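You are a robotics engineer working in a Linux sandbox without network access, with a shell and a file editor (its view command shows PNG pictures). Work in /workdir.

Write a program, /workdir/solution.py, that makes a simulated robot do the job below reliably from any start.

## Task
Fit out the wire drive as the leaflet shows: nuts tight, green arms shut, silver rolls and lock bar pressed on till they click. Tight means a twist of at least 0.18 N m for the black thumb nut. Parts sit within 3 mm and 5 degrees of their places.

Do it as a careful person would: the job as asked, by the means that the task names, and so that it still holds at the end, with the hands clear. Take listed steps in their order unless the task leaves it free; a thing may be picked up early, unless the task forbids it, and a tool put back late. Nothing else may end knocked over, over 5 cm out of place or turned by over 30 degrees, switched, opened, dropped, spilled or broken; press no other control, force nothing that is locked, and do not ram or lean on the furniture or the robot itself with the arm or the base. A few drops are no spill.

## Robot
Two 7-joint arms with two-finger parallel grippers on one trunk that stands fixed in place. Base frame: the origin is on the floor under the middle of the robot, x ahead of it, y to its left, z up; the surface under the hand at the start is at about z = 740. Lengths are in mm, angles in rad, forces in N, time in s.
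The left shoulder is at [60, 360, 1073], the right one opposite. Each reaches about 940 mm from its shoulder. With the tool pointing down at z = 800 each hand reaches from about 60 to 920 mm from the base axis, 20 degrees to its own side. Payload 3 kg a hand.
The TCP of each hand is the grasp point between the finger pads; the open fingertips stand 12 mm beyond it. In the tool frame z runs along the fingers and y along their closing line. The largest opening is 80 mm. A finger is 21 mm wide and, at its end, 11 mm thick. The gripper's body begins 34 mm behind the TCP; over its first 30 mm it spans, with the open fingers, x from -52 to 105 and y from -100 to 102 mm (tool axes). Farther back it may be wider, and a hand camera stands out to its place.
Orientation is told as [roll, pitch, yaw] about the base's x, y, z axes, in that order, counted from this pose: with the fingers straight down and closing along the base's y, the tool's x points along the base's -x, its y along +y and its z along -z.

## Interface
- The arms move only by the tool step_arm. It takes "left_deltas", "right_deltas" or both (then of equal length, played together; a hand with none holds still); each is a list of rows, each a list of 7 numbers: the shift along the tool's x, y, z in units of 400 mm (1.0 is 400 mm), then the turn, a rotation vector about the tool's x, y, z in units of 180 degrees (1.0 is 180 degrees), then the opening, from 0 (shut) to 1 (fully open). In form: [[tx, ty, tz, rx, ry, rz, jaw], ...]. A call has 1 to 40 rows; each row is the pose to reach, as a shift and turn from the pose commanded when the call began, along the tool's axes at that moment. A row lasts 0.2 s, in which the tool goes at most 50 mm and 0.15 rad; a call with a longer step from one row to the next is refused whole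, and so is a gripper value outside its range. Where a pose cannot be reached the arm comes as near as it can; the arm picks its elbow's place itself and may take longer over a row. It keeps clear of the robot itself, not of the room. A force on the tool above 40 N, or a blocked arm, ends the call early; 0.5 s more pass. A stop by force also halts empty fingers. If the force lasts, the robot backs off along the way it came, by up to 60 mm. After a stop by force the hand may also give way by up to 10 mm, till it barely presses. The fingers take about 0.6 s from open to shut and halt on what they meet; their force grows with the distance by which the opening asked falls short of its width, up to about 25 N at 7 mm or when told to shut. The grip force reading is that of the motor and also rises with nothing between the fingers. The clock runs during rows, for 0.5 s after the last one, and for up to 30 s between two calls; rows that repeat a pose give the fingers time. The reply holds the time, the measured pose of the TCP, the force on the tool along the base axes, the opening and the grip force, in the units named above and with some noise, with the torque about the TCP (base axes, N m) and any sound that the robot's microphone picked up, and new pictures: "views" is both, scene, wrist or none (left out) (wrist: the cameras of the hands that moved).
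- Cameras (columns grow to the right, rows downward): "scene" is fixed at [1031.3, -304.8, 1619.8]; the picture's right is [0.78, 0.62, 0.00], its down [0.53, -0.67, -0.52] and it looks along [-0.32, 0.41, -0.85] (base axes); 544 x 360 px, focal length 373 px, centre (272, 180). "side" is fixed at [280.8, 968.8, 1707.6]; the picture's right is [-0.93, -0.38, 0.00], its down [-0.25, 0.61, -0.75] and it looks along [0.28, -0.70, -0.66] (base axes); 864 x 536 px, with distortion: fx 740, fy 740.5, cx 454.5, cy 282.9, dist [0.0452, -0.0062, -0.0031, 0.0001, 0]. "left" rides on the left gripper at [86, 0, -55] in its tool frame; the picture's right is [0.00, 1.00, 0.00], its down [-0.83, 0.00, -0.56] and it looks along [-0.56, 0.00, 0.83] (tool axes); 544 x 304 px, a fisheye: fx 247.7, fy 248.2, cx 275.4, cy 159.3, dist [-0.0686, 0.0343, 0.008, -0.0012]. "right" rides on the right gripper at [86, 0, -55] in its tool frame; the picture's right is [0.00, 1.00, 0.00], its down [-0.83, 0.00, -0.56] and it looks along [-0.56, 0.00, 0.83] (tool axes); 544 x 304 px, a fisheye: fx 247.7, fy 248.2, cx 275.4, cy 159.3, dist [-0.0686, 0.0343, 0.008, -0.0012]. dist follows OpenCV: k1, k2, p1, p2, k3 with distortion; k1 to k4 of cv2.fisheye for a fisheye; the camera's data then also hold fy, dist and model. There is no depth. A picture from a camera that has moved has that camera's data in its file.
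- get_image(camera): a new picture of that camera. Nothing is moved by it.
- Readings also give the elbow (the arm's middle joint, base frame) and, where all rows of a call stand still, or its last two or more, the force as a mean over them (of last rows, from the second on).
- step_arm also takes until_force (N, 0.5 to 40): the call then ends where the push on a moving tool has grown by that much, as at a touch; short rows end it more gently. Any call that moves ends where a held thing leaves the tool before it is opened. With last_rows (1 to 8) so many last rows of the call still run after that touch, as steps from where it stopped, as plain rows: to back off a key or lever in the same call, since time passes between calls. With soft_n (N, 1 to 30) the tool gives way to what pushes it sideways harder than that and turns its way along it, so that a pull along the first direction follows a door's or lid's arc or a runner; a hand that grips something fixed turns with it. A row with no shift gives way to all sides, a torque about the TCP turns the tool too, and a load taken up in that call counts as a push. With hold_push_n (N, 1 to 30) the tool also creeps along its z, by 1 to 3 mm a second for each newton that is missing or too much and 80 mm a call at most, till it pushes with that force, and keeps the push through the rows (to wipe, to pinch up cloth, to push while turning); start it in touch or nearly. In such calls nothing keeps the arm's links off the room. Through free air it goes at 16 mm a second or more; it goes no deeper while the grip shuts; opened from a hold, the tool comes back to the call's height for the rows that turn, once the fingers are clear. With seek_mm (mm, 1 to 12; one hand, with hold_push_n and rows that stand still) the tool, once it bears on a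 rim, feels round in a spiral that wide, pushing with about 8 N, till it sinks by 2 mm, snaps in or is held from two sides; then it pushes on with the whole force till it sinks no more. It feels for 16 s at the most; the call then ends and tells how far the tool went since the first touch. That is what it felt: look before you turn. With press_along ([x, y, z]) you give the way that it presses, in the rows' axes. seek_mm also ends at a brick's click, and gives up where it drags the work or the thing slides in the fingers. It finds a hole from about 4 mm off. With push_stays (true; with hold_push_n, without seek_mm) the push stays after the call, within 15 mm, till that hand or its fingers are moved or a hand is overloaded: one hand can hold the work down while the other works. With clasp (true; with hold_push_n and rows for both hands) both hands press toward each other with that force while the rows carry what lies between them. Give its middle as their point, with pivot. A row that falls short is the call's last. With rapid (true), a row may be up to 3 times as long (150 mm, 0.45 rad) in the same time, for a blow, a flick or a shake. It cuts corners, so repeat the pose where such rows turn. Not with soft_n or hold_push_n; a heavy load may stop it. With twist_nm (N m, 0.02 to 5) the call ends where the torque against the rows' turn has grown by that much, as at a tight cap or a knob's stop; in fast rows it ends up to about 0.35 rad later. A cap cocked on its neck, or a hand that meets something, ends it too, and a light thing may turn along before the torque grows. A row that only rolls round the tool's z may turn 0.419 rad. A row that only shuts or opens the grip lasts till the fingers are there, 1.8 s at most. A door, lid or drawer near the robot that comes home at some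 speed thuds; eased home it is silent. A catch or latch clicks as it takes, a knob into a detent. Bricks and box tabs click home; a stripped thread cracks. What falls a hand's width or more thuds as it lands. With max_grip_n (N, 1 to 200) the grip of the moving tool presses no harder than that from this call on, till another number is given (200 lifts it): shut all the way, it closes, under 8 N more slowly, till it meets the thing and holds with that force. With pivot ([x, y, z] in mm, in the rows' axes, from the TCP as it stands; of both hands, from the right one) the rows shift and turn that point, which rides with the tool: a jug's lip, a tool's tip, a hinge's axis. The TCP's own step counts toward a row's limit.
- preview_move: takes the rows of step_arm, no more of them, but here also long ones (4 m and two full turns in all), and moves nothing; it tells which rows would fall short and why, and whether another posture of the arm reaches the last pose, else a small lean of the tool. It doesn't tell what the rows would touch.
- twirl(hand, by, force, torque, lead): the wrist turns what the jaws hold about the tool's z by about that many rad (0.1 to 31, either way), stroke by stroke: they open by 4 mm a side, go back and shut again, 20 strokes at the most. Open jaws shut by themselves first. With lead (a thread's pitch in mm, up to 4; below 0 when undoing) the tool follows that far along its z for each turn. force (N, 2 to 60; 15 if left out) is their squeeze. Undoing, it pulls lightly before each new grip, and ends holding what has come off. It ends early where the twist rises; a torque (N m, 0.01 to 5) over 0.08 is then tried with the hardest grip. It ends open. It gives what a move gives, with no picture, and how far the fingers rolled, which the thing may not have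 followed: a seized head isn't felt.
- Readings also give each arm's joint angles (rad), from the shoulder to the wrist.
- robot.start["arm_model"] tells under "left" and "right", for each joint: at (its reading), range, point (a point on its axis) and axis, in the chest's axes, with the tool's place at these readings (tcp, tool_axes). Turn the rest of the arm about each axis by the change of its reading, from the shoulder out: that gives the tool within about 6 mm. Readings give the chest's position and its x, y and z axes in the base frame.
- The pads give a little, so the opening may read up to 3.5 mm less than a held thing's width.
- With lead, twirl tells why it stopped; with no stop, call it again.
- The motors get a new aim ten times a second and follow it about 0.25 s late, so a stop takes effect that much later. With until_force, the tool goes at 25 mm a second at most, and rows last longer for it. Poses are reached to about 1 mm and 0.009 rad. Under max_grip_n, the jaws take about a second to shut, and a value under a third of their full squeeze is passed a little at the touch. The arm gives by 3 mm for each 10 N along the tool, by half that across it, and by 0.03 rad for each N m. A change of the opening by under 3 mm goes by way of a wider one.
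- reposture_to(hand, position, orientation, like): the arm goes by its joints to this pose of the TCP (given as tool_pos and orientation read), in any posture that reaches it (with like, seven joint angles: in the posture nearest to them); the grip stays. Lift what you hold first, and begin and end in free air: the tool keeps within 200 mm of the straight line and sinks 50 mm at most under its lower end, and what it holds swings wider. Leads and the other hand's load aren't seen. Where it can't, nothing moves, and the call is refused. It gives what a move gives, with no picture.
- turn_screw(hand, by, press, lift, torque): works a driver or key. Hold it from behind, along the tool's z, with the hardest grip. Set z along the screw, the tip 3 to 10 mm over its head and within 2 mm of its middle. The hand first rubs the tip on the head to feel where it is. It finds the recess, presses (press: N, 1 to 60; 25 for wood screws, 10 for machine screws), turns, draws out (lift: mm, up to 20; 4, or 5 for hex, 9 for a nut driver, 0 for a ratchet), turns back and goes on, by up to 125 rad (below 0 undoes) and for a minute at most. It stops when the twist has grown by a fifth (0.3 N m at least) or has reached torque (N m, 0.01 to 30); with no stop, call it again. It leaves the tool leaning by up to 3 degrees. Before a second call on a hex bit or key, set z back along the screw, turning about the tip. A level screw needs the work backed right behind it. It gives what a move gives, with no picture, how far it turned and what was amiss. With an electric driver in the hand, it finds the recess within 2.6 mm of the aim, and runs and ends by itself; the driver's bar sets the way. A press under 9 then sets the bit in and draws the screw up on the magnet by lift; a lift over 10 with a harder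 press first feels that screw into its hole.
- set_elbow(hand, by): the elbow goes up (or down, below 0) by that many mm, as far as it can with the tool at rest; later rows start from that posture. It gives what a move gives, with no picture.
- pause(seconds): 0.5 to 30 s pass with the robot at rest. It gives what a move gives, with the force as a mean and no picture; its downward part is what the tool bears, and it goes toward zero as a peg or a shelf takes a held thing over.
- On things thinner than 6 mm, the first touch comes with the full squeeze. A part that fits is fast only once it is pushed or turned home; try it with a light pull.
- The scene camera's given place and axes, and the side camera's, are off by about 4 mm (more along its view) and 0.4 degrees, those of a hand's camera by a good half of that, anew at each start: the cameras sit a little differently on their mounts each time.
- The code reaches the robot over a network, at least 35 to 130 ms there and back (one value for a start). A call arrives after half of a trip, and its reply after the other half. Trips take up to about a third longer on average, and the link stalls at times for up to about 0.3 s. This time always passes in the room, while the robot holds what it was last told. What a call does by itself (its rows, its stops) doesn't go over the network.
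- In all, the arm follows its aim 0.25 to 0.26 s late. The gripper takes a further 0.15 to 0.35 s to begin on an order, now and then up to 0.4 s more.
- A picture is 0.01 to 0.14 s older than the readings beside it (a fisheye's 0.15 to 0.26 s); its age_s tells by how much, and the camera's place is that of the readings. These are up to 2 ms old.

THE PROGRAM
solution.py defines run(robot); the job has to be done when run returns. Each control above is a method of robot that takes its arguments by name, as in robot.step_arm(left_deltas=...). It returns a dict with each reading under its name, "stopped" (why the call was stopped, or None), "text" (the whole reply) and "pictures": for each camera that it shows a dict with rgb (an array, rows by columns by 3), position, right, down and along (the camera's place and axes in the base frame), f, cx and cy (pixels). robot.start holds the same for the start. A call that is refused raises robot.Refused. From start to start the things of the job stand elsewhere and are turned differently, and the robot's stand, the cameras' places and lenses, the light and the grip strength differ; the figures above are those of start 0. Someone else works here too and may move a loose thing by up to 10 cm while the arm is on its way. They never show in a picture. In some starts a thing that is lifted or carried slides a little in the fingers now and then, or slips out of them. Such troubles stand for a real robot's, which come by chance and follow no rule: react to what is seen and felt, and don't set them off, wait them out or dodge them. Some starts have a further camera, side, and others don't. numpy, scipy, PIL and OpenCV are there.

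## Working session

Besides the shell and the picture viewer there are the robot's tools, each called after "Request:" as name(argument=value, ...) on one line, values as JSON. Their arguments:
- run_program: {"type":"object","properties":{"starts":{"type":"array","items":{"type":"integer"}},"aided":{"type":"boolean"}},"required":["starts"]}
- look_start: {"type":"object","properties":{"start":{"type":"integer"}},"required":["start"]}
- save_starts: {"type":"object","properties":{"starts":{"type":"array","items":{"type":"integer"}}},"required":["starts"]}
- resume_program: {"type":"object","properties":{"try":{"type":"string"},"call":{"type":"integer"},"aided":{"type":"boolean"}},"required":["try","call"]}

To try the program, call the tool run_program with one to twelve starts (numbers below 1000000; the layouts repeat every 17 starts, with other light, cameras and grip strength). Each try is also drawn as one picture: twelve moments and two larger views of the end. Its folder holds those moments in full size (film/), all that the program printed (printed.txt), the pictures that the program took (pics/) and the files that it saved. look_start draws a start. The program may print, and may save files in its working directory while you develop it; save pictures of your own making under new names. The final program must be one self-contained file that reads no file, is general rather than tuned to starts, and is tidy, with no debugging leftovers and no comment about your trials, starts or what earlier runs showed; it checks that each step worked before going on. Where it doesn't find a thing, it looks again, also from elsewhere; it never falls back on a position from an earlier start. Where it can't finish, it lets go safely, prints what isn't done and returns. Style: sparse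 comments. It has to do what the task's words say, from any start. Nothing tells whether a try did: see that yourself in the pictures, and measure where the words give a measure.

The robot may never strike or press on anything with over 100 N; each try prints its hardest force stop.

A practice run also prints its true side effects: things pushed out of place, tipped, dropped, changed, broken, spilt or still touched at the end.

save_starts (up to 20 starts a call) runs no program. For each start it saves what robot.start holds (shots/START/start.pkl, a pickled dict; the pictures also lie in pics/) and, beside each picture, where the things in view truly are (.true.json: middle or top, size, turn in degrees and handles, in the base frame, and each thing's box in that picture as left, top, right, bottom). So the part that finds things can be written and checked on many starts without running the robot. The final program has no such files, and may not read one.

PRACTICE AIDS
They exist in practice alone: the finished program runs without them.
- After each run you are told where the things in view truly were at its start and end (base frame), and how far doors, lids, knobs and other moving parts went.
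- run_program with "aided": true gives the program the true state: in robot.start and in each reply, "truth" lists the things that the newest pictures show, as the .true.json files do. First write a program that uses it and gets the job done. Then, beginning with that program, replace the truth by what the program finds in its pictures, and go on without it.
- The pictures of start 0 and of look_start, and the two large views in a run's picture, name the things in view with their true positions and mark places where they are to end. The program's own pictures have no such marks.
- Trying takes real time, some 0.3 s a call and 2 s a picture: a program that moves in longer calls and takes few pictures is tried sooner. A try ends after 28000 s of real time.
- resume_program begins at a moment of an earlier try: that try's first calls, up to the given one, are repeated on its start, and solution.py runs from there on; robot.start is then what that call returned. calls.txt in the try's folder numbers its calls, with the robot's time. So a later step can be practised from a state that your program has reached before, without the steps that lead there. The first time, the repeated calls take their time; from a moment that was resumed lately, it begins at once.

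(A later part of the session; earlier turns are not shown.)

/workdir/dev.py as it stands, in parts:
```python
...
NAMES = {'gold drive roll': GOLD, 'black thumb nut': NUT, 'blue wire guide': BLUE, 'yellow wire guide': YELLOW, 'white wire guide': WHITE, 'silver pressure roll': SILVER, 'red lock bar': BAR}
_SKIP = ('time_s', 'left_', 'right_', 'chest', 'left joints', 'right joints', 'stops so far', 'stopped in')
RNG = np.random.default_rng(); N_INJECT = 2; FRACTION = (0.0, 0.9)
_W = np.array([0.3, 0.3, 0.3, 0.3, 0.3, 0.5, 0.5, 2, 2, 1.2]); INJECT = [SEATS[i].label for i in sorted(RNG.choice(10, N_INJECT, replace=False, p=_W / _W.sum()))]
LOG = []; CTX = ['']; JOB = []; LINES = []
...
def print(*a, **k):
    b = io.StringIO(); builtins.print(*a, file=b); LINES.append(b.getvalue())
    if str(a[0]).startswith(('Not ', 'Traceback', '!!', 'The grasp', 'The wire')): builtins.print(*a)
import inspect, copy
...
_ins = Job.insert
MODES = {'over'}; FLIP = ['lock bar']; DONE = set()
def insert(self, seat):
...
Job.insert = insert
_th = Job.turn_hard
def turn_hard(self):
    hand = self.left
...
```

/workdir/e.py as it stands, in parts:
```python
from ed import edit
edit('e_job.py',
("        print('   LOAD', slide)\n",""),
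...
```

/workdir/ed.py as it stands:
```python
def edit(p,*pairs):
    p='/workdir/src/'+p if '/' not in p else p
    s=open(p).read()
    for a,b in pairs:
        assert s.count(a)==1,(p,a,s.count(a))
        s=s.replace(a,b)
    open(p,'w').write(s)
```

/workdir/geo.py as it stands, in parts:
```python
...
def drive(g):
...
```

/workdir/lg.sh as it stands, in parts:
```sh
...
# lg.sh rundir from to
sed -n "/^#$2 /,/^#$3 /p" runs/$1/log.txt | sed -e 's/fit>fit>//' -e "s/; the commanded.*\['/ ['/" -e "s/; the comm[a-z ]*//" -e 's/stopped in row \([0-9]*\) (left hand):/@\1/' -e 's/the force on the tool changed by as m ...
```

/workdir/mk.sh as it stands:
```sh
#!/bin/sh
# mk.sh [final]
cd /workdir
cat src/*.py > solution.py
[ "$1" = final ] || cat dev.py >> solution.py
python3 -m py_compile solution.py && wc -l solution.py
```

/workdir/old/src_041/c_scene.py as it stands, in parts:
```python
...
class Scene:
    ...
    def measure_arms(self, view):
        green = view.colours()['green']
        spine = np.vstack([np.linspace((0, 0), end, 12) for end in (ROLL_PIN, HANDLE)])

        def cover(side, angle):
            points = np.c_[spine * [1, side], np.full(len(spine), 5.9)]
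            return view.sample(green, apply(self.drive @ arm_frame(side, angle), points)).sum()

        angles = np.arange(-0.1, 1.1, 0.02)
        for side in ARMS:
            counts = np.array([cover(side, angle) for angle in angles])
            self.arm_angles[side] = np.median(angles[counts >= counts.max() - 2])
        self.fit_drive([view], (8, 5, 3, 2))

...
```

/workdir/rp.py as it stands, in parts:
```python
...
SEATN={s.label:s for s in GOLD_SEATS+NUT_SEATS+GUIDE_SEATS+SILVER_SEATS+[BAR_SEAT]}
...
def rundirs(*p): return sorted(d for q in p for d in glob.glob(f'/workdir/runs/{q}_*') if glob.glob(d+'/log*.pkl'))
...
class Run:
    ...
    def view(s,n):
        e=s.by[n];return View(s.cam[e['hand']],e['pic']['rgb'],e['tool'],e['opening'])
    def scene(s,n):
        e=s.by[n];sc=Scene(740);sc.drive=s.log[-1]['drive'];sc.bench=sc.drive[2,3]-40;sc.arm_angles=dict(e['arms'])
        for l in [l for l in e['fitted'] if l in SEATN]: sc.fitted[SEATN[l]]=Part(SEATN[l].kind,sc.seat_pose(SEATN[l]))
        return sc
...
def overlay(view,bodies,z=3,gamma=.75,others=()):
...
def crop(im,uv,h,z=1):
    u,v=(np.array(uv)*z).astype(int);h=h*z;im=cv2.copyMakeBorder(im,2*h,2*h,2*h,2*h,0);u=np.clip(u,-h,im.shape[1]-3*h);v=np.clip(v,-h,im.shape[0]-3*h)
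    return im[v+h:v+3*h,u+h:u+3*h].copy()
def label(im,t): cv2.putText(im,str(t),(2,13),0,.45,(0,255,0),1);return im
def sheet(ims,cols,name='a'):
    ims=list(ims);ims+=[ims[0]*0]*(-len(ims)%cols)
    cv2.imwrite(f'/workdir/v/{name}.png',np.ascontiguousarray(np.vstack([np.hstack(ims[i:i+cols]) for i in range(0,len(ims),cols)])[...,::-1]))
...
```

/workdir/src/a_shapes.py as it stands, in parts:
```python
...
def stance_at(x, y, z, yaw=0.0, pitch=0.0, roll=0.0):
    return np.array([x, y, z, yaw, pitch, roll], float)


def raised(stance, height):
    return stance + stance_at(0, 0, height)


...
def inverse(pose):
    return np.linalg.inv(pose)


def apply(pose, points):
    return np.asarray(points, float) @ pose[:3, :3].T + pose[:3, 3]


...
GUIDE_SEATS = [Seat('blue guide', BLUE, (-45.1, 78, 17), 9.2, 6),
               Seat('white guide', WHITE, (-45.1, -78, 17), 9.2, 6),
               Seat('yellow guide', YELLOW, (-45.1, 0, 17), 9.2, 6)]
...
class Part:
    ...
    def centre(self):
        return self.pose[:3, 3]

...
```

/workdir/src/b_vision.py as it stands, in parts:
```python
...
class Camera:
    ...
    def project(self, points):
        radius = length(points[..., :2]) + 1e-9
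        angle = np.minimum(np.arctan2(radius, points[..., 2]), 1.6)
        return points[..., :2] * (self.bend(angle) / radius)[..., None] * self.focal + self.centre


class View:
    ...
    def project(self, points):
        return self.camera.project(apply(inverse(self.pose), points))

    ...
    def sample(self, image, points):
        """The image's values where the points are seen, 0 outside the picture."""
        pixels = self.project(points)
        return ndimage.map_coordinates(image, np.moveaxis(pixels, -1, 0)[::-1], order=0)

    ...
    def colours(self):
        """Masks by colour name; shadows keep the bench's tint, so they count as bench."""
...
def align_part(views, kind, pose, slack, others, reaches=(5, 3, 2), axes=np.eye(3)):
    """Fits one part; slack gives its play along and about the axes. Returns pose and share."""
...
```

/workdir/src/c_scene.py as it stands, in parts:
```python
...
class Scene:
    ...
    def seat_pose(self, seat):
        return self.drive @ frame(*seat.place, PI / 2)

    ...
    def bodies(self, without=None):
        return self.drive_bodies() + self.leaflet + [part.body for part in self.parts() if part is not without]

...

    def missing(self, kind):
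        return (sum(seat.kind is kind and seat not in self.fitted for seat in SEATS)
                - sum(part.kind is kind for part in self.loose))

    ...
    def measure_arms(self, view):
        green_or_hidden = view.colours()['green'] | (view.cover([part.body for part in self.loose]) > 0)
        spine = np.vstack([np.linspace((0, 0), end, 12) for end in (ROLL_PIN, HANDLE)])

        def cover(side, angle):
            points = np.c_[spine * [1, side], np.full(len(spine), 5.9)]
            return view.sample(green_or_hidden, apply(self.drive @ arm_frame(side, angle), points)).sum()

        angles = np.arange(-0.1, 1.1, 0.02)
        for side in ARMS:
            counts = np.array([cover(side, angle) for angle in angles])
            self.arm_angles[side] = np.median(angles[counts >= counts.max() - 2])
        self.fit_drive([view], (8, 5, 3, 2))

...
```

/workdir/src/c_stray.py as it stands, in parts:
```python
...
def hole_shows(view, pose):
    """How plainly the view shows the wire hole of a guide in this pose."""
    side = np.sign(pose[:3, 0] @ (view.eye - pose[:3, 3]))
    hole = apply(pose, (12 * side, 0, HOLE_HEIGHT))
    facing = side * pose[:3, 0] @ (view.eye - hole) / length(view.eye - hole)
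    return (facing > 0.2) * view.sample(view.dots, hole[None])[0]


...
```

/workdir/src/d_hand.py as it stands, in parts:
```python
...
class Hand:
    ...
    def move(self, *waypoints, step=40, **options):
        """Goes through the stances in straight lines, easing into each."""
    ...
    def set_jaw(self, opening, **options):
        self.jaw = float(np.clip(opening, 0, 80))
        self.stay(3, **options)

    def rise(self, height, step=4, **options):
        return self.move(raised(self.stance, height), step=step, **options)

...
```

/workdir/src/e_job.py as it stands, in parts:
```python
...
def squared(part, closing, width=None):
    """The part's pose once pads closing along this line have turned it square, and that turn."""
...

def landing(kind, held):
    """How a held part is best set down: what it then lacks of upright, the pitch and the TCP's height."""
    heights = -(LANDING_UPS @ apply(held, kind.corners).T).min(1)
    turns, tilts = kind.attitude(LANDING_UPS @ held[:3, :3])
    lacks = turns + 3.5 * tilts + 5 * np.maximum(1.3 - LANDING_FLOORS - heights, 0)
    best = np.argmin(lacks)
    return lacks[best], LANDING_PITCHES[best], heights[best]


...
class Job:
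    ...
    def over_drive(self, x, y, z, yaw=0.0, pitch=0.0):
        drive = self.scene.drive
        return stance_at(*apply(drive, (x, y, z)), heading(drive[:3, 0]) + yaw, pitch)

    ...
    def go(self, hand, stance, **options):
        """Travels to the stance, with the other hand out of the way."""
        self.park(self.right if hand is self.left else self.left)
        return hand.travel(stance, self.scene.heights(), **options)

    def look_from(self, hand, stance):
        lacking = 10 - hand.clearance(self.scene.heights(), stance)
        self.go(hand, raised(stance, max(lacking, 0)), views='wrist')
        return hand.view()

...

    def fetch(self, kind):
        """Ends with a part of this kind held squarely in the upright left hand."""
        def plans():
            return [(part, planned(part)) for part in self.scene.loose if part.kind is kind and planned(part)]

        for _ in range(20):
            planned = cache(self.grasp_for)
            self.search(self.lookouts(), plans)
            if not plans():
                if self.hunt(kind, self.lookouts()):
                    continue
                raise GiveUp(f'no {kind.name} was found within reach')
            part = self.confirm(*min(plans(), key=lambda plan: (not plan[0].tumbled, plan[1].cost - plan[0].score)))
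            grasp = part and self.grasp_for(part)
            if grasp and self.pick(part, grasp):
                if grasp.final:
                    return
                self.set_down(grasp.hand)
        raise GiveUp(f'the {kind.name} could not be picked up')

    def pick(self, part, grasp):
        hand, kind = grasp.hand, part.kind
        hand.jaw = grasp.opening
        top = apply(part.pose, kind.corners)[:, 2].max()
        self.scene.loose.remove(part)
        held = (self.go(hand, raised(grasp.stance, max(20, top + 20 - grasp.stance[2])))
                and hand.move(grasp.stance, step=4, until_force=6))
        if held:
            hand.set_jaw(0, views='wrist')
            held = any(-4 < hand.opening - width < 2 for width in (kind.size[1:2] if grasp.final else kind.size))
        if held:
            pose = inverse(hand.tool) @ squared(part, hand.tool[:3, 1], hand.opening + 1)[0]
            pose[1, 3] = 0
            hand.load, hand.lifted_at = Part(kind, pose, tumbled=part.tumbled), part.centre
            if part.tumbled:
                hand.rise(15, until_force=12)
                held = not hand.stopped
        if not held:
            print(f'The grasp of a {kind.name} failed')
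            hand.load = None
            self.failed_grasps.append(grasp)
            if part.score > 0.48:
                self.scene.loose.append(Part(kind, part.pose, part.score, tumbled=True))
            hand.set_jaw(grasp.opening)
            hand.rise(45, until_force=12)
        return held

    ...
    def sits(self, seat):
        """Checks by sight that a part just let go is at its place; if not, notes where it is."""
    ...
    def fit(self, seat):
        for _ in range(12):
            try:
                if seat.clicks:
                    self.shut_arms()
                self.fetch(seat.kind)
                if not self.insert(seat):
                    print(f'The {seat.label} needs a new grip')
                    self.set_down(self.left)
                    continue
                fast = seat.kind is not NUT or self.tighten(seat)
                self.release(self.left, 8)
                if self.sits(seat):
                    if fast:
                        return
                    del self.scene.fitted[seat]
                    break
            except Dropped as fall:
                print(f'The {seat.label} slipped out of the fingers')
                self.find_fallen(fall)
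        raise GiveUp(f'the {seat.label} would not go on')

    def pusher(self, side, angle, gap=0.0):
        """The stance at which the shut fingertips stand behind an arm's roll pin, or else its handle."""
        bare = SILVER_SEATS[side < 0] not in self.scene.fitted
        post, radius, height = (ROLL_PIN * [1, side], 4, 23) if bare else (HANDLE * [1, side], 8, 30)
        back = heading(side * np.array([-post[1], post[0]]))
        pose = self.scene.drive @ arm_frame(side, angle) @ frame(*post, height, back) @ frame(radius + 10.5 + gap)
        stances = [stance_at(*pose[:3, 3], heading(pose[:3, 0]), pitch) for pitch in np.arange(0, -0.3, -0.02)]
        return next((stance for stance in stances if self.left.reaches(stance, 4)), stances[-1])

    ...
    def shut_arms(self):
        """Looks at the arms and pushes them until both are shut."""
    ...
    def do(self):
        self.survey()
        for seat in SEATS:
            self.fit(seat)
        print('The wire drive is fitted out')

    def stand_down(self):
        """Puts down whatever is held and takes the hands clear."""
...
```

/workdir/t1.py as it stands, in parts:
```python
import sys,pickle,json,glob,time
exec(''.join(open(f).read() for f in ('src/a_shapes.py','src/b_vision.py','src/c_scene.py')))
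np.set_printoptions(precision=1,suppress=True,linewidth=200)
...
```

```bash
cd /workdir; export OMP_NUM_THREADS=1 OPENBLAS_NUM_THREADS=1; python3 - <<'E'
from ed import edit
edit('c_scene.py',
("""        green_or_hidden = view.colours()['green'] | (view.cover([part.body for part in self.loose]) > 0)
""","""        green = view.colours()['green']
"""),
("view.sample(green_or_hidden, ","view.sample(green, "),
("""    def missing(self, kind):
""","""    def drive_clear(self):
        return all(part.centre[2] < self.drive[2, 3] for part in self.loose)

    def missing(self, kind):
"""))
edit('e_job.py',
("""    def fetch(self, kind):
        \"\"\"Ends with a part of this kind held squarely in the upright left hand.\"\"\"
        def plans():
            return [(part, planned(part)) for part in self.scene.loose if part.kind is kind and planned(part)]

        for _ in range(20):
            planned""","""    def fetch(self, seat):
        \"\"\"Ends with a part for the seat held squarely in the upright left hand.\"\"\"
        kind = seat.kind

        def plans():
            return [(part, planned(part)) for part in self.scene.loose if part.kind is kind and planned(part)]

        for _ in range(20):
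            if seat.clicks and self.scene.drive_clear():
                self.shut_arms()
            planned"""),
("""                if seat.clicks:
                    self.shut_arms()
                self.fetch(seat.kind)
""","""                self.fetch(seat)
"""),
("""            hand.set_jaw(0, views='wrist')
            held = any(-4 < hand.opening - width < 2 for width in (kind.size[1:2] if grasp.final else kind.size))
        if held:
            pose = inverse(hand.tool) @ squared(part, hand.tool[:3, 1], hand.opening + 1)[0]
            pose[1, 3] = 0
""","""            hand.set_jaw(0, views='wrist')
            pose = gripped(part, hand, grasp.final)
            held = pose is not None
        if held:
"""),
("""def landing(kind, held):
""","""def gripped(part, hand, final):
    \"\"\"The part's pose in the shut hand, squared or caught by its corners; None if the opening fits neither.\"\"\"
    closing = hand.tool[:3, 1]
    poses = [squared(part, closing)[0]] if final else [squared(part, closing, hand.opening + 1)[0], part.pose]
    for pose in poses:
        if -4 < hand.opening - np.ptp(apply(pose, part.kind.corners) @ closing) < 2.5:
            held = inverse(hand.tool) @ pose
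            held[1, 3] = 0
            return held
    return None


def landing(kind, held):
"""),
("""    def pusher(self, side""","""    def recheck(self, seat):
        \"\"\"Looks again at a part that only stands in its holder; fits it anew if it has been knocked.\"\"\"
        self.left.jaw = 80
        self.look_from(self.left, raised(self.over_drive(*seat.place, seat.hand_yaw), 52))
        del self.scene.fitted[seat]
        if not self.sits(seat):
            print(f'The {seat.label} has been knocked')
            self.fit(seat)

    def pusher(self, side"""),
("""            self.fit(seat)
        print('The wire""","""            self.fit(seat)
        for seat in GUIDE_SEATS:
            self.recheck(seat)
        print('The wire"""))
E
cat > t44.py <<'E'
from rp import *
for r,ns in (('045_start406',(251,257,396)),('045_start408',(254,)),('045_start409',None),('044_start302',None),('044_start336',None)):
    R=Run(r)
    for n in ns or [R.log[-1]['n']]:
        sc=R.scene(n);v=R.view(n)
        for seat in GUIDE_SEATS:
            s2=R.scene(n);s2.fitted.pop(seat);home=s2.seat_pose(seat)
            pose,share=align_part([v],seat.kind,home,(1,1,3,0,0,0),s2.bodies(),(4,2.5,2))
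            print(r,n,seat.label,'%.2f'%share,(pose-home)[:3,3])
E
python3 t44.py; grep -h -o 'pick>set_jaw>stay {views: wrist}.*j[0-9.]*\|== FIT.*' /dev/null; cat runs/04[45]*/log.txt | grep "pick>set_jaw>stay {" | sed 's/.* j\([0-9.]*\) F.*/\1/' | sort -n | uniq -c | tr '\n' ';'
```

```text
045_start406 251 blue guide 0.71 [-0.09 -0.01 -1.45]
045_start406 251 white guide 0.74 [-0.02 -0.29  0.32]
045_start406 251 yellow guide 0.72 [-1.51  0.94 -2.1 ]
045_start406 257 blue guide 0.78 [-0.51  0.07 -2.32]
045_start406 257 white guide 0.71 [ 0.15 -0.23 -0.01]
045_start406 257 yellow guide 0.70 [-1.55  0.99 -2.47]
045_start406 396 blue guide 0.72 [-0.72 -0.08 -1.55]
045_start406 396 white guide 0.98 [ 0.3  -0.12 -0.21]
045_start406 396 yellow guide 0.41 [-0.61  0.35  1.52]
045_start408 254 blue guide 0.81 [-0.52 -0.11 -1.91]
045_start408 254 white guide 0.88 [-0.12 -0.21  0.11]
045_start408 254 yellow guide 0.81 [-0.14 -0.49 -0.66]
045_start409 373 blue guide 0.68 [-0.3  -0.58 -0.64]
045_start409 373 white guide 0.88 [ 0.44 -0.27  1.09]
045_start409 373 yellow guide 0.80 [-0.02 -0.47  0.51]
044_start302 224 blue guide 0.74 [-0.34 -0.39 -1.85]
044_start302 224 white guide 1.00 [ 0.5  -0.22 -0.26]
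044_start302 224 yellow guide 0.76 [ 0.12 -0.28 -0.6 ]
044_start336 235 blue guide 0.77 [-0.11  0.3  -0.82]
044_start336 235 white guide 0.96 [-0.17  0.04  0.4 ]
044_start336 235 yellow guide 0.91 [ 0.28 -0.3  -0.17]
      1 0.1;      1 10.9;      1 11.0;      8 11.1;      8 11.2;      7 11.3;      4 11.4;      2 11.6;      2 11.7;      1 11.8;      5 21.4;      1 21.5;      2 21.6;      2 21.7;      1 23.0;      2 23.3;      1 23.4;      1 23.9;      1 25.1;      1 25.3;      2 25.6;      2 26.5;      2 26.7;      5 26.8;      4 26.9;      1 27.0;      2 27.1;      3 27.2;      1 27.3;      1 27.4;      1 32.9;      1 38.1;      1 38.2;      2 38.3;      7 38.4;      4 38.5;      9 38.6;      6 38.7;      6 38.8;      3 38.9;      2 39.0;      5 39.1;      3 39.2;
```

```bash
cd /workdir; python3 - <<'E'
from ed import edit
edit('/workdir/dev.py',
("MODES = {'over'}","MODES = {'over', 'knock'}"),
("N_INJECT = 2","N_INJECT = 1"),
("_th = Job.turn_hard\n","""_rc = Job.recheck
def recheck(self, seat):
    if 'knock' in MODES and 'k' not in DONE:
        DONE.add('k'); victim = GUIDE_SEATS[RNG.integers(3)]; hand = self.left
        st = raised(self.over_drive(*victim.place, victim.hand_yaw), 12); hand.jaw = 22
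        self.go(hand, raised(st, 30)); hand.move(st, step=4, until_force=6); hand.set_jaw(0); hand.rise(10.5)
        hand.move(hand.stance + stance_at(0, RNG.choice([-1, 1]) * RNG.uniform(2.5, 4), 0), step=2); hand.set_jaw(22); hand.rise(40, views='wrist')
        print('!! KNOCK', self.robot.n, [(t['name'], t['centre'], t['tilt']) for t in LOG[-1]['truth'] if NAMES.get(t['name']) is victim.kind])
    return _rc(self, seat)
Job.recheck = recheck
_th = Job.turn_hard
"""),
("'The grasp', 'The wire'","'The grasp', 'The wire', 'The blue', 'The white', 'The yellow'"))
E
./mk.sh
```

```text
1897 solution.py
```

Request:
run_program(starts=[410,411,412,413,414,415], aided=true)

```text
start 410: the program ran to its end; ended at 1203 s after 280 calls; force stops 0; side effects: none; picture: runs/046_start410/film.png
truly, at the start (base frame, mm): gold drive roll middle [628.0, 269.0, 746.0], turned -79.0 degrees; gold drive roll middle [600.0, 343.0, 746.0], turned -99.0 degrees; blue wire guide middle [839.0, 357.0, 757.0], turned -126.0 degrees; yellow wire guide middle [911.0, 292.0, 757.0], turned -117.0 degrees; white wire guide middle [824.0, 265.0, 757.0], turned -106.0 degrees; black thumb nut middle [743.0, 222.0, 752.0], turned -107.0 degrees; silver pressure roll middle [616.0, -114.0, 746.0], turned -81.0 degrees; black thumb nut middle [760.0, 322.0, 752.0], turned -61.0 degrees; silver pressure roll middle [599.0, -247.0, 746.0], turned -126.0 degrees; red lock bar middle [681.0, -217.0, 748.0], turned -100.0 degrees; right pressure arm middle [789.0, -12.0, 787.0], turned to 45.0 degrees (shut 0.0, open 45.0)
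truly, at the end (base frame, mm): gold drive roll middle [694.0, 86.0, 792.0], turned -119.0 degrees; gold drive roll middle [695.0, 14.0, 792.0], turned -142.0 degrees; blue wire guide middle [715.0, 134.0, 798.0], turned -90.0 degrees; yellow wire guide middle [715.0, 50.0, 797.0], turned -90.0 degrees; white wire guide middle [715.0, -28.0, 797.0], turned -90.0 degrees; black thumb nut middle [694.0, 86.0, 810.0], turned -169.0 degrees; silver pressure roll middle [736.0, 86.0, 792.0], turned -1.0 degrees; black thumb nut middle [695.0, 14.0, 810.0], turned -123.0 degrees; silver pressure roll middle [736.0, 14.0, 792.0], turned -78.0 degrees; red lock bar middle [779.0, 50.0, 812.0], turned -90.0 degrees
truly, parts that move: right pressure arm turns from 0 (shut) to 45 (open) degrees: 45 at the start, -0 to 45 on the way, 0.1 at the end; left pressure arm turns from 0 (shut) to 45 (open) degrees: 45 at the start, -0 to 45 on the way, 0.4 at the end
!! EVENT 30 fit>fit>insert>insert>go>travel>move [602. 337. 836.] stopped in row 7 (left hand): the held thing left the tool; the comman [('gold drive roll', [694.0, 86.0, 792.0], -119.0, 0), ('gold drive roll', [601.0, 345.0, 746.0], -101.0, 0)]
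The grasp of a gold roll failed
!! EVENT 74 fit>fit>insert>insert>go>travel>move [726. 175. 846.] stopped in row 9 (left hand): the held thing left the tool; the comman [('black thumb nut', [743.0, 224.0, 752.0], -106.0, 0), ('black thumb nut', [760.0, 322.0, 752.0], -61.0, 0)]
!! SLID 208 silver pressure roll off(tool) [0.4 0.3 6.4] tilt 0
!! EVENT 230 fit>fit>insert>go>travel>move [698. -53. 845.] stopped in row 11 (left hand): the held thing left the tool; the comma [('red lock bar', [611.0, -166.0, 748.0], -100.0, 0)]
!! KNOCK 267 [('blue wire guide', [715.0, 134.0, 798.0], 57)]
The wire drive is fitted out
cpu 183 wall 951 pics 122

start 411: the program ran to its end; ended at 2194 s after 512 calls; force stops 0; side effects: none; picture: runs/046_start411/film.png
truly, at the start (base frame, mm): gold drive roll middle [598.0, 196.0, 746.0], turned -97.0 degrees; gold drive roll middle [696.0, 278.0, 746.0], turned -84.0 degrees; blue wire guide middle [743.0, 387.0, 757.0], turned -75.0 degrees; yellow wire guide middle [732.0, 337.0, 757.0], turned -76.0 degrees; white wire guide middle [798.0, 214.0, 757.0], turned -79.0 degrees; black thumb nut middle [774.0, 269.0, 752.0], turned -116.0 degrees; silver pressure roll middle [617.0, -60.0, 746.0], turned -85.0 degrees; black thumb nut middle [790.0, 369.0, 752.0], turned -78.0 degrees; silver pressure roll middle [666.0, -125.0, 746.0], turned -84.0 degrees; red lock bar middle [725.0, -235.0, 748.0], turned -108.0 degrees; right pressure arm middle [789.0, -12.0, 787.0], turned to 45.0 degrees (shut 0.0, open 45.0)
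truly, at the end (base frame, mm): gold drive roll middle [694.0, 86.0, 792.0], turned -137.0 degrees; gold drive roll middle [695.0, 14.0, 792.0], turned -113.0 degrees; blue wire guide middle [715.0, 122.0, 798.0], turned -90.0 degrees; yellow wire guide middle [715.0, 50.0, 797.0], turned -89.0 degrees; white wire guide middle [715.0, -28.0, 797.0], turned -90.0 degrees; black thumb nut middle [694.0, 86.0, 810.0], turned 179.0 degrees; silver pressure roll middle [735.0, 14.0, 792.0], turned -84.0 degrees; black thumb nut middle [694.0, 14.0, 810.0], turned -142.0 degrees; silver pressure roll middle [736.0, 86.0, 792.0], turned 61.0 degrees; red lock bar middle [779.0, 50.0, 812.0], turned -90.0 degrees
truly, parts that move: right pressure arm turns from 0 (shut) to 45 (open) degrees: 45 at the start, -0 to 45 on the way, -0 at the end; left pressure arm turns from 0 (shut) to 45 (open) degrees: 45 at the start, -0 to 45 on the way, 0.2 at the end
!! SLID 40 black thumb nut off(tool) [-0.1  0.5  5.6] tilt 2
!! INJECT 159 left silver roll [722.   35.6 852.3  -0.2   0.    0. ]
!! EX 191 silver 818 59 786 t180 s0.33 ?
!! EX 197 silver 759 27 799 t90 s0.51 e0 t90
!! EX 250 silver 759 27 801 t90 s0.42 e1 t90
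!! EVENT 256 t>fetch>set_down>set_down>go>travel>move [598.  43. 811.] stopped in row 15 (right hand): the held thing left the tool; the comm [('silver pressure roll', [617.0, -60.0, 746.0], -85.0, 0), ('silver pressure roll', [617.0, 38.0, 760.0], 64.0, 90)]
!! EX 285 silver 617 38 759 t90 s0.54 e0 t90
!! EX 298 silver 810 122 786 t180 s0.32 ?
!! EX 367 silver 617 38 759 t90 s0.51 e0 t90
!! SET 375 l silver 654 316 t90
!! SET 394 l silver 657 309 t0
!! EX 402 silver 657 308 746 t0 s0.91 ?
!! SLID 407 silver pressure roll off(tool) [-0.9 -0.1  0.4] tilt 180
!! EVENT 440 fit>fit>insert>insert>go>travel>move [741.   3. 845.] stopped in row 12 (left hand): the held thing left the tool; the comma [('red lock bar', [650.0, -120.0, 748.0], -105.0, 0)]
!! SET 472 r lock 640 -133 t0
!! KNOCK 505 [('blue wire guide', [715.0, 122.0, 798.0], 58)]
The wire drive is fitted out
cpu 411 wall 1776 pics 260

start 412: the program ran to its end; ended at 1211 s after 278 calls; force stops 0; side effects: none; picture: runs/046_start412/film.png
truly, at the start (base frame, mm): gold drive roll middle [616.0, 126.0, 746.0], turned -84.0 degrees; gold drive roll middle [649.0, 345.0, 746.0], turned -68.0 degrees; blue wire guide middle [738.0, 427.0, 757.0], turned -66.0 degrees; yellow wire guide middle [785.0, 269.0, 757.0], turned -66.0 degrees; white wire guide middle [845.0, 225.0, 757.0], turned -101.0 degrees; black thumb nut middle [671.0, 236.0, 752.0], turned -74.0 degrees; silver pressure roll middle [615.0, -148.0, 746.0], turned -81.0 degrees; black thumb nut middle [729.0, 332.0, 752.0], turned -117.0 degrees; silver pressure roll middle [698.0, -265.0, 746.0], turned -103.0 degrees; red lock bar middle [797.0, -130.0, 748.0], turned -123.0 degrees; right pressure arm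 middle [789.0, -12.0, 787.0], turned to 45.0 degrees (shut 0.0, open 45.0); left pressure arm middle [789.0, 112.0, 787.0], turned to 45.0 degrees (shut 0.0, open 45.0)
truly, at the end (base frame, mm): gold drive roll middle [695.0, 14.0, 792.0], turned -164.0 degrees; gold drive roll middle [694.0, 86.0, 792.0], turned -108.0 degrees; blue wire guide middle [715.0, 121.0, 799.0], turned -90.0 degrees; yellow wire guide middle [715.0, 50.0, 797.0], turned -90.0 degrees; white wire guide middle [715.0, -28.0, 797.0], turned -90.0 degrees; black thumb nut middle [695.0, 14.0, 810.0], turned -138.0 degrees; silver pressure roll middle [736.0, 86.0, 792.0], turned -30.0 degrees; black thumb nut middle [694.0, 86.0, 810.0], turned 176.0 degrees; silver pressure roll middle [736.0, 14.0, 792.0], turned -53.0 degrees; red lock bar middle [779.0, 50.0, 812.0], turned -90.0 degrees
truly, parts that move: right pressure arm turns from 0 (shut) to 45 (open) degrees: 45 at the start, -0 to 45 on the way, 0.3 at the end; left pressure arm turns from 0 (shut) to 45 (open) degrees: 45 at the start, -0 to 45 on the way, 0.1 at the end
!! INJECT 124 yellow guide [730.5  98.3 848.9  -1.8   0.    0. ]
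The yellow guide slipped out of the fingers
!! SET 148 l yellow 595 89 t0
!! EVENT 220 t>fetch>set_down>set_down>go>travel>move [ 698. -133.  770.] stopped in row 7 (right hand): the held thing left the tool; the comma [('red lock bar', [797.0, -131.0, 748.0], -116.0, 0)]
!! SET 246 r lock 639 -134 t0
!! KNOCK 273 [('blue wire guide', [715.0, 121.0, 799.0], 52)]
The wire drive is fitted out
cpu 156 wall 910 pics 104

start 413: the program ran to its end; ended at 1415 s after 340 calls; force stops 0; side effects: none; picture: runs/046_start413/film.png
truly, at the start (base frame, mm): gold drive roll middle [685.0, 271.0, 746.0], turned -79.0 degrees; gold drive roll middle [643.0, 338.0, 746.0], turned -64.0 degrees; blue wire guide middle [800.0, 310.0, 757.0], turned -121.0 degrees; yellow wire guide middle [837.0, 324.0, 757.0], turned -86.0 degrees; white wire guide middle [848.0, 261.0, 757.0], turned -114.0 degrees; black thumb nut middle [782.0, 223.0, 752.0], turned -80.0 degrees; silver pressure roll middle [722.0, -154.0, 746.0], turned -73.0 degrees; black thumb nut middle [864.0, 200.0, 752.0], turned -92.0 degrees; silver pressure roll middle [622.0, -231.0, 746.0], turned -77.0 degrees; red lock bar middle [834.0, -212.0, 748.0], turned -77.0 degrees; right pressure arm middle [789.0, -12.0, 787.0], turned to 45.0 degrees (shut 0.0, open 45.0); left pressure arm middle [789.0, 112.0, 787.0], turned to 45.0 degrees (shut 0.0, open 45.0)
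truly, at the end (base frame, mm): gold drive roll middle [695.0, 86.0, 792.0], turned -119.0 degrees; gold drive roll middle [695.0, 14.0, 792.0], turned -104.0 degrees; blue wire guide middle [715.0, 128.0, 797.0], turned -90.0 degrees; yellow wire guide middle [715.0, 50.0, 797.0], turned -90.0 degrees; white wire guide middle [715.0, -32.0, 798.0], turned -90.0 degrees; black thumb nut middle [694.0, 86.0, 810.0], turned -144.0 degrees; silver pressure roll middle [736.0, 86.0, 792.0], turned -13.0 degrees; black thumb nut middle [695.0, 14.0, 810.0], turned 113.0 degrees; silver pressure roll middle [736.0, 14.0, 792.0], turned -27.0 degrees; red lock bar middle [779.0, 50.0, 812.0], turned -90.0 degrees
truly, parts that move: right pressure arm turns from 0 (shut) to 45 (open) degrees: 45 at the start, -0 to 45 on the way, 0.2 at the end; left pressure arm turns from 0 (shut) to 45 (open) degrees: 45 at the start, -0 to 45 on the way, 0.2 at the end
!! INJECT 199 lock bar [760.1  24.7 845.9  -1.7   0.    0. ]
!! EX 211 lock 738 47 805 t0 s0.48 e18 t0
!! SET 272 l lock 595 -60 t0
!! KNOCK 300 [('white wire guide', [715.0, -32.0, 798.0], 62)]
!! NOT SITTING yellow guide
The yellow guide has been knocked
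!! SET 323 l yellow 581 39 t0
The wire drive is fitted out
cpu 216 wall 1105 pics 154

start 414: the program ran to its end; ended at 1629 s after 386 calls; force stops 1, the hardest at 40 N; side effects: none; picture: runs/046_start414/film.png
truly, at the start (base frame, mm): gold drive roll middle [619.0, 236.0, 746.0], turned -54.0 degrees; gold drive roll middle [713.0, 237.0, 746.0], turned -92.0 degrees; blue wire guide middle [861.0, 351.0, 757.0], turned -120.0 degrees; yellow wire guide middle [776.0, 220.0, 757.0], turned -117.0 degrees; white wire guide middle [839.0, 267.0, 757.0], turned -115.0 degrees; black thumb nut middle [777.0, 271.0, 752.0], turned -115.0 degrees; silver pressure roll middle [623.0, -98.0, 746.0], turned -61.0 degrees; black thumb nut middle [656.0, 316.0, 752.0], turned -117.0 degrees; silver pressure roll middle [604.0, -204.0, 746.0], turned -126.0 degrees; red lock bar middle [755.0, -162.0, 748.0], turned -103.0 degrees; right pressure arm middle [789.0, -12.0, 787.0], turned to 45.0 degrees (shut 0.0, open 45.0); left pressure arm middle [789.0, 112.0, 787.0], turned to 45.0 degrees (shut 0.0, open 45.0); leaflet middle [971.0, -62.0, 873.0], turned -82.0 degrees
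truly, at the end (base frame, mm): gold drive roll middle [695.0, 86.0, 792.0], turned -97.0 degrees; gold drive roll middle [695.0, 14.0, 792.0], turned -122.0 degrees; blue wire guide middle [715.0, 123.0, 798.0], turned -90.0 degrees; yellow wire guide middle [715.0, 50.0, 797.0], turned -90.0 degrees; white wire guide middle [715.0, -28.0, 797.0], turned -90.0 degrees; black thumb nut middle [695.0, 86.0, 810.0], turned 43.0 degrees; silver pressure roll middle [736.0, 14.0, 792.0], turned 32.0 degrees; black thumb nut middle [694.0, 14.0, 810.0], turned 177.0 degrees; silver pressure roll middle [736.0, 86.0, 792.0], turned -80.0 degrees; red lock bar middle [779.0, 50.0, 812.0], turned -90.0 degrees
truly, parts that move: right pressure arm turns from 0 (shut) to 45 (open) degrees: 45 at the start, -0 to 45 on the way, 0.4 at the end; left pressure arm turns from 0 (shut) to 45 (open) degrees: 45 at the start, -0 to 45 on the way, 0.3 at the end
The grasp of a gold roll failed
!! SET 35 l gold 639 210 t0
!! INJECT 66 left thumb nut [718.9 140.8 822.7  -1.4   0.    0. ]
!! SET 103 r thumb 609 244 t90
!! SET 126 l thumb 611 259 t0
!! EVENT 227 fit>fit>insert>insert>go>travel>move [719. 138. 830.] stopped in row 13 (left hand): the held thing left the tool; the comma [('blue wire guide', [771.0, 251.0, 757.0], -106.0, 0)]
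The blue guide slipped out of the fingers
!! SET 251 l blue 760 283 t0
!! EVENT 306 fit>fit>insert>insert>go>travel>move [ 635. -145.  845.] stopped in row 9 (left hand): the held thing left the tool; the comman [('silver pressure roll', [623.0, -98.0, 746.0], -61.0, 0), ('silver pressure roll', [598.0, -212.0, 746.0], -130.0, 0)]
!! KNOCK 380 [('blue wire guide', [715.0, 123.0, 798.0], 60)]
The wire drive is fitted out
cpu 279 wall 1279 pics 146

start 415: the program ran to its end; ended at 1270 s after 325 calls; force stops 1, the hardest at 40 N; side effects: none; picture: runs/046_start415/film.png
truly, at the start (base frame, mm): gold drive roll middle [678.0, 222.0, 746.0], turned -71.0 degrees; gold drive roll middle [589.0, 282.0, 746.0], turned -71.0 degrees; blue wire guide middle [719.0, 400.0, 757.0], turned -76.0 degrees; yellow wire guide middle [822.0, 298.0, 757.0], turned -117.0 degrees; white wire guide middle [747.0, 248.0, 757.0], turned -83.0 degrees; black thumb nut middle [799.0, 230.0, 752.0], turned -90.0 degrees; silver pressure roll middle [597.0, -152.0, 746.0], turned -60.0 degrees; black thumb nut middle [792.0, 364.0, 752.0], turned -122.0 degrees; silver pressure roll middle [687.0, -237.0, 746.0], turned -85.0 degrees; red lock bar middle [907.0, -193.0, 748.0], turned -118.0 degrees; right pressure arm middle [789.0, -12.0, 787.0], turned to 45.0 degrees (shut 0.0, open 45.0)
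truly, at the end (base frame, mm): gold drive roll middle [695.0, 86.0, 792.0], turned -101.0 degrees; gold drive roll middle [695.0, 14.0, 792.0], turned -131.0 degrees; blue wire guide middle [715.0, 128.0, 797.0], turned -90.0 degrees; yellow wire guide middle [715.0, 57.0, 800.0], turned -91.0 degrees; white wire guide middle [715.0, -28.0, 797.0], turned -90.0 degrees; black thumb nut middle [695.0, 86.0, 810.0], turned -152.0 degrees; silver pressure roll middle [736.0, 86.0, 792.0], turned -10.0 degrees; black thumb nut middle [694.0, 14.0, 810.0], turned 174.0 degrees; silver pressure roll middle [735.0, 14.0, 792.0], turned -33.0 degrees; red lock bar middle [779.0, 50.0, 812.0], turned -90.0 degrees
truly, parts that move: right pressure arm turns from 0 (shut) to 45 (open) degrees: 45 at the start, -0 to 45 on the way, -0 at the end; left pressure arm turns from 0 (shut) to 45 (open) degrees: 45 at the start, -0 to 45 on the way, 0.4 at the end
The grasp of a gold roll failed
!! EVENT 171 fit>fit>insert>insert>go>travel>move [ 634. -137.  844.] stopped in row 8 (left hand): the held thing left the tool; the comman [('silver pressure roll', [736.0, 86.0, 792.0], -10.0, 0), ('silver pressure roll', [613.0, -160.0, 746.0], -83.0, 0)]
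!! EVENT 259 fit>fit>insert>go>travel>move [ 663. -105.  849.] stopped in row 8 (left hand): the held thing left the tool; the comman [('red lock bar', [652.0, -136.0, 748.0], -137.0, 0)]
!! SET 289 r lock 640 -135 t0
!! KNOCK 319 [('yellow wire guide', [715.0, 57.0, 800.0], 46)]
The wire drive is fitted out
cpu 167 wall 970 pics 122
```

```bash
cd /workdir; export OMP_NUM_THREADS=1 OPENBLAS_NUM_THREADS=1; for s in 414 415; do grep -n -B2 -A2 'above 40\|force limit\|over 40\|exceed' runs/046_start$s/log.txt | cut -c1-260; grep -o 'stopped in row [0-9]* ([a-z ]*): [a-z ]*' runs/046_start$s/log.txt | sed 's/.*: //' | sort | uniq -c; done; cat > t45.py <<'E'
from rp import *
ims=[]
for d in rundirs('046'):
    R=Run(d)
    es=[e for e in R.log if 'recheck>look_from' in e['where']]
    for e,seat in zip(es,GUIDE_SEATS):
        n=e['n'];s2=R.scene(n);v=R.view(n);s2.fitted.pop(seat);home=s2.seat_pose(seat)
        pose,share=align_part([v],seat.kind,home,(1,1,3,0,0,0),s2.bodies(),(4,2.5,2))
        t=[t for t in e['truth'] if NAMES.get(t['name']) is seat.kind]
        print(d[-3:],n,seat.label,'%.2f'%share,(pose-home)[:3,3],t and t[0]['tilt'])
        ims.append(label(crop(overlay(v,[(seat.kind.shapes,pose)],2,others=s2.bodies()),v.project(home[:3,3]),55,2),f"{d[-3:]} {t and t[0]['tilt']} {share:.2f}"))
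sheet(ims,6)
E
python3 t45.py
```

```text
     17 the force on the tool changed by as much as was asked
      1 the force on the tool passed its limit at 
      4 the held thing left the tool
      2 it sank and bears again
     16 the force on the tool changed by as much as was asked
      1 the force on the tool passed its limit at 
      4 the held thing left the tool
      1 the torque grew by the amount asked
410 268 blue guide 0.67 [-0.56  0.6   0.56] 57
410 269 white guide 0.88 [ 0.14 -1.19 -0.98] 0
410 270 yellow guide 0.59 [ 0.46 -0.61 -0.6 ] 0
411 506 blue guide 0.68 [ 0.04 -0.23 -0.91] 58
411 507 white guide 0.81 [-0.22 -0.44 -0.58] 0
411 508 yellow guide 0.68 [-0.04 -1.34 -1.24] 0
412 274 blue guide 0.76 [-0.08 -0.32 -1.49] 52
412 275 white guide 0.83 [-0.19 -1.4  -0.4 ] 0
412 276 yellow guide 0.76 [ 0.7  -0.38 -0.04] 0
413 301 blue guide 0.89 [ 0.33 -0.52 -0.19] 0
413 302 white guide 0.82 [ 0.39 -0.61 -2.16] 62
413 303 yellow guide 0.41 [-0.04 -0.39  1.58] 10
414 381 blue guide 0.63 [-0.43 -0.41 -1.76] 60
414 382 white guide 0.80 [ 0.14 -0.99 -0.78] 0
414 383 yellow guide 0.73 [-0.25 -0.98 -0.86] 0
415 320 blue guide 0.66 [ 0.07 -0.23  0.63] 0
415 321 white guide 0.81 [ 0.44 -0.57 -0.58] 0
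415 322 yellow guide 0.66 [ 0.33  0.55 -2.25] 46
```

View /workdir/v/a.png

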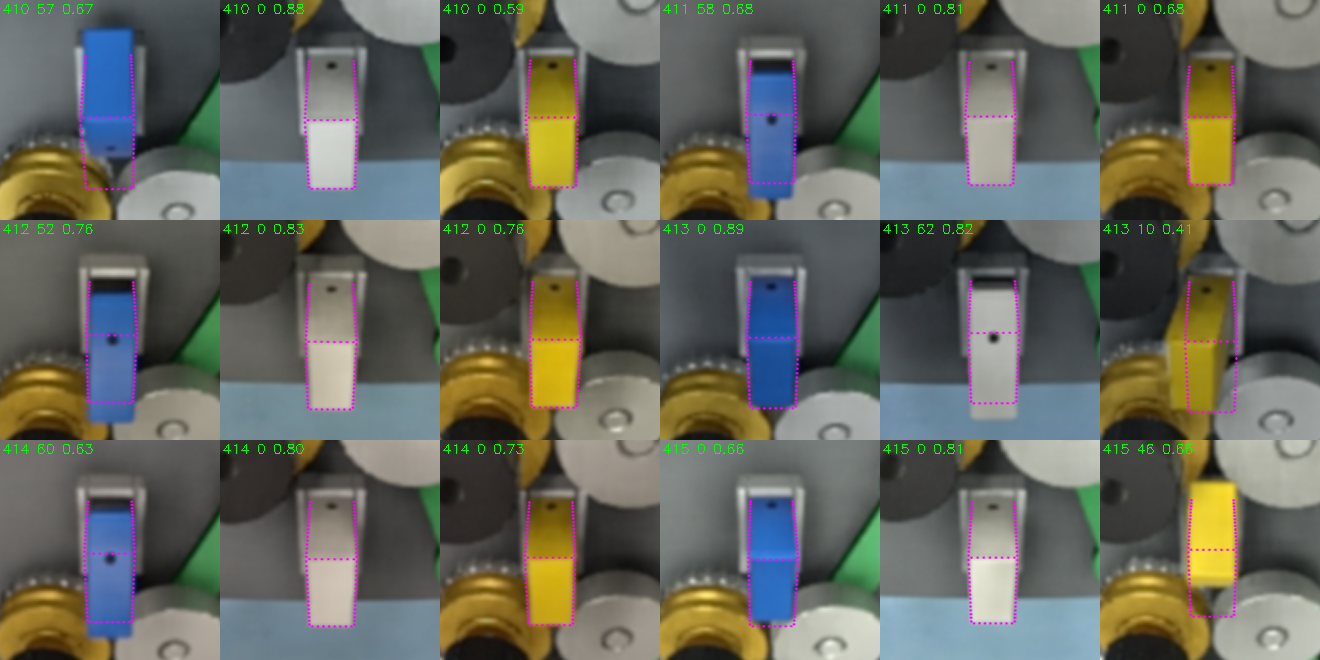

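```bash
cd /workdir; export OMP_NUM_THREADS=1 OPENBLAS_NUM_THREADS=1; for s in 414 415; do grep -B3 -A3 'passed its limit' runs/046_start$s/log.txt | sed -e 's/fit>fit>//' | cut -c1-330; echo; done; cat > t46.py <<'E'
from rp import *
good=[];bad=[]
for d in rundirs('046'):
    R=Run(d)
    es=[e for e in R.log if 'recheck>look_from' in e['where']]
    for e,seat in zip(es,GUIDE_SEATS):
        n=e['n'];s2=R.scene(n);v=R.view(n);home=s2.seat_pose(seat)
        t=[t for t in e['truth'] if NAMES.get(t['name']) is seat.kind]
        (bad if t[0]['tilt'] else good).append(round(float(hole_shows(v,home)),2))
print('recheck good',sorted(good),'bad',sorted(bad))
good=[]
for d in rundirs('03?','04?'):
    R=Run(d)
    for e in R.log:
        if e['where'].endswith('fit>release>rise>move') and 'guide' in e['ctx'] and e['ctx'] in SEATN:
            seat=SEATN[e['ctx']];s2=R.scene(e['n']);v=R.view(e['n']);home=s2.seat_pose(seat)
            t=[t for t in e['truth'] if NAMES.get(t['name']) is seat.kind]
            good.append((round(float(hole_shows(v,home)),2),d[-12:],seat.label[0],t and t[0]['tilt']))
print(len(good),sorted(good)[:14])
E
python3 t46.py
```

```text
#120 499 l fetch>set_down>set_down>go>travel>lift_elbow {'by': 250} p[608.4, 254.7, 781.9] o[0.006, -0.599, -1.445] j28.8 F[-0.6, -0.2, 0.1] E1298  ['left hand out of reach, approached as far as the arm can: row 1']
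#121 503 l fetch>set_down>set_down>go>travel>move  p[610.1, 255.0, 805.7] o[-0.005, 0.946, -1.857] j28.8 F[0.8, -1.0, 0.3] E1230  
#122 505 l fetch>set_down>set_down>go>travel>lift_elbow {'by': 250} p[610.4, 255.1, 805.7] o[-0.005, 0.946, -1.855] j28.7 F[0.0, 0.2, -1.3] E1272  ['left hand out of reach, approached as far as the arm can: row 1']
#123 506 l fetch>set_down>set_down>go>travel>move  p[610.0, 255.1, 782.1] o[0.007, 0.946, -1.836] j28.7 F[-1.1, 0.8, 1.3] E1259 stopped in row 3 (left hand): the force on the tool passed its limit at 40 N (the readings are from after the  
#124 507 l fetch>set_down>set_down>move {'until_force': 3} p[610.0, 255.2, 781.9] o[0.003, 0.946, -1.836] j28.7 F[0.3, 0.4, -0.8] E1257 stopped in row 1 (left hand): the force on the tool changed by as much as was asked; the commanded pose now li 
#125 508 l fetch>set_down>set_down>release>set_jaw>stay  p[610.1, 255.2, 782.0] o[0.003, 0.946, -1.838] j38.5 F[-0.7, 0.1, -0.3] E1257  
#126 511 l fetch>set_down>set_down>release>rise>move {'views': 'wrist'} p[610.3, 255.2, 821.5] o[0.003, 0.946, -1.838] j38.5 F[0.6, -0.4, 0.5] E1280  

#27 111 l fetch>confirm>look_from>go>travel>move {'views': 'wrist'} p[590.5, 284.2, 818.3] o[-0.005, 0.002, -0.869] j55.5 F[0.3, -0.3, 0.5] E1328  
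   SAW gold [589.4 282.3] s0.97 e[0.4 0.3] | blue [719.8 400.8] s0.87 e[0.8 0.8] -1d | thumb [792.7 364.6] s0.84 e[0.7 0.6]
#28 114 l fetch>pick>go>travel>move  p[591.4, 282.8, 771.6] o[0.0, 0.002, -0.878] j55.5 F[0.6, -0.2, -0.3] E1305  
#29 116 l fetch>pick>move {'until_force': 6} p[590.7, 282.6, 751.9] o[0.0, 0.0, -0.878] j55.9 F[-0.2, 0.4, 0.1] E1290 stopped in row 5 (left hand): the force on the tool passed its limit at 40 N (the readings are from after the  
The grasp of a gold roll failed
#30 117 l fetch>pick>set_jaw>stay  p[590.7, 282.6, 752.0] o[0.002, 0.0, -0.878] j55.5 F[-0.4, -0.1, 0.7] E1290  
#31 120 l fetch>pick>rise>move {'until_force': 12} p[589.7, 282.1, 797.0] o[0.0, 0.0, -0.878] j55.5 F[0.1, -0.6, 0.0] E1318  

recheck good [1.02, 1.05, 1.05, 1.11, 1.16, 1.19, 1.2, 1.22, 1.25, 1.57, 1.79] bad [0.01, 0.01, 0.47, 1.45, 1.74, 1.75, 1.79]
93 [(0.81, '038_start252', 'b', 0), (0.9, '045_start408', 'b', 0), (0.92, '037_start238', 'b', 0), (0.94, '038_start244', 'b', 0), (0.95, '038_start248', 'b', 0), (0.96, '037_start238', 'w', 0), (0.97, '046_start415', 'b', 0), (0.98, '044_start336', 'y', 0), (0.99, '037_start237', 'b', 0), (1.01, '044_start353', 'b', 0), (1.03, '045_start407', 'y', 0), (1.05, '042_start322', 'b', 0), (1.07, '037_start238', 'y', 0), (1.07, '042_start319', 'b', 0)]
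```

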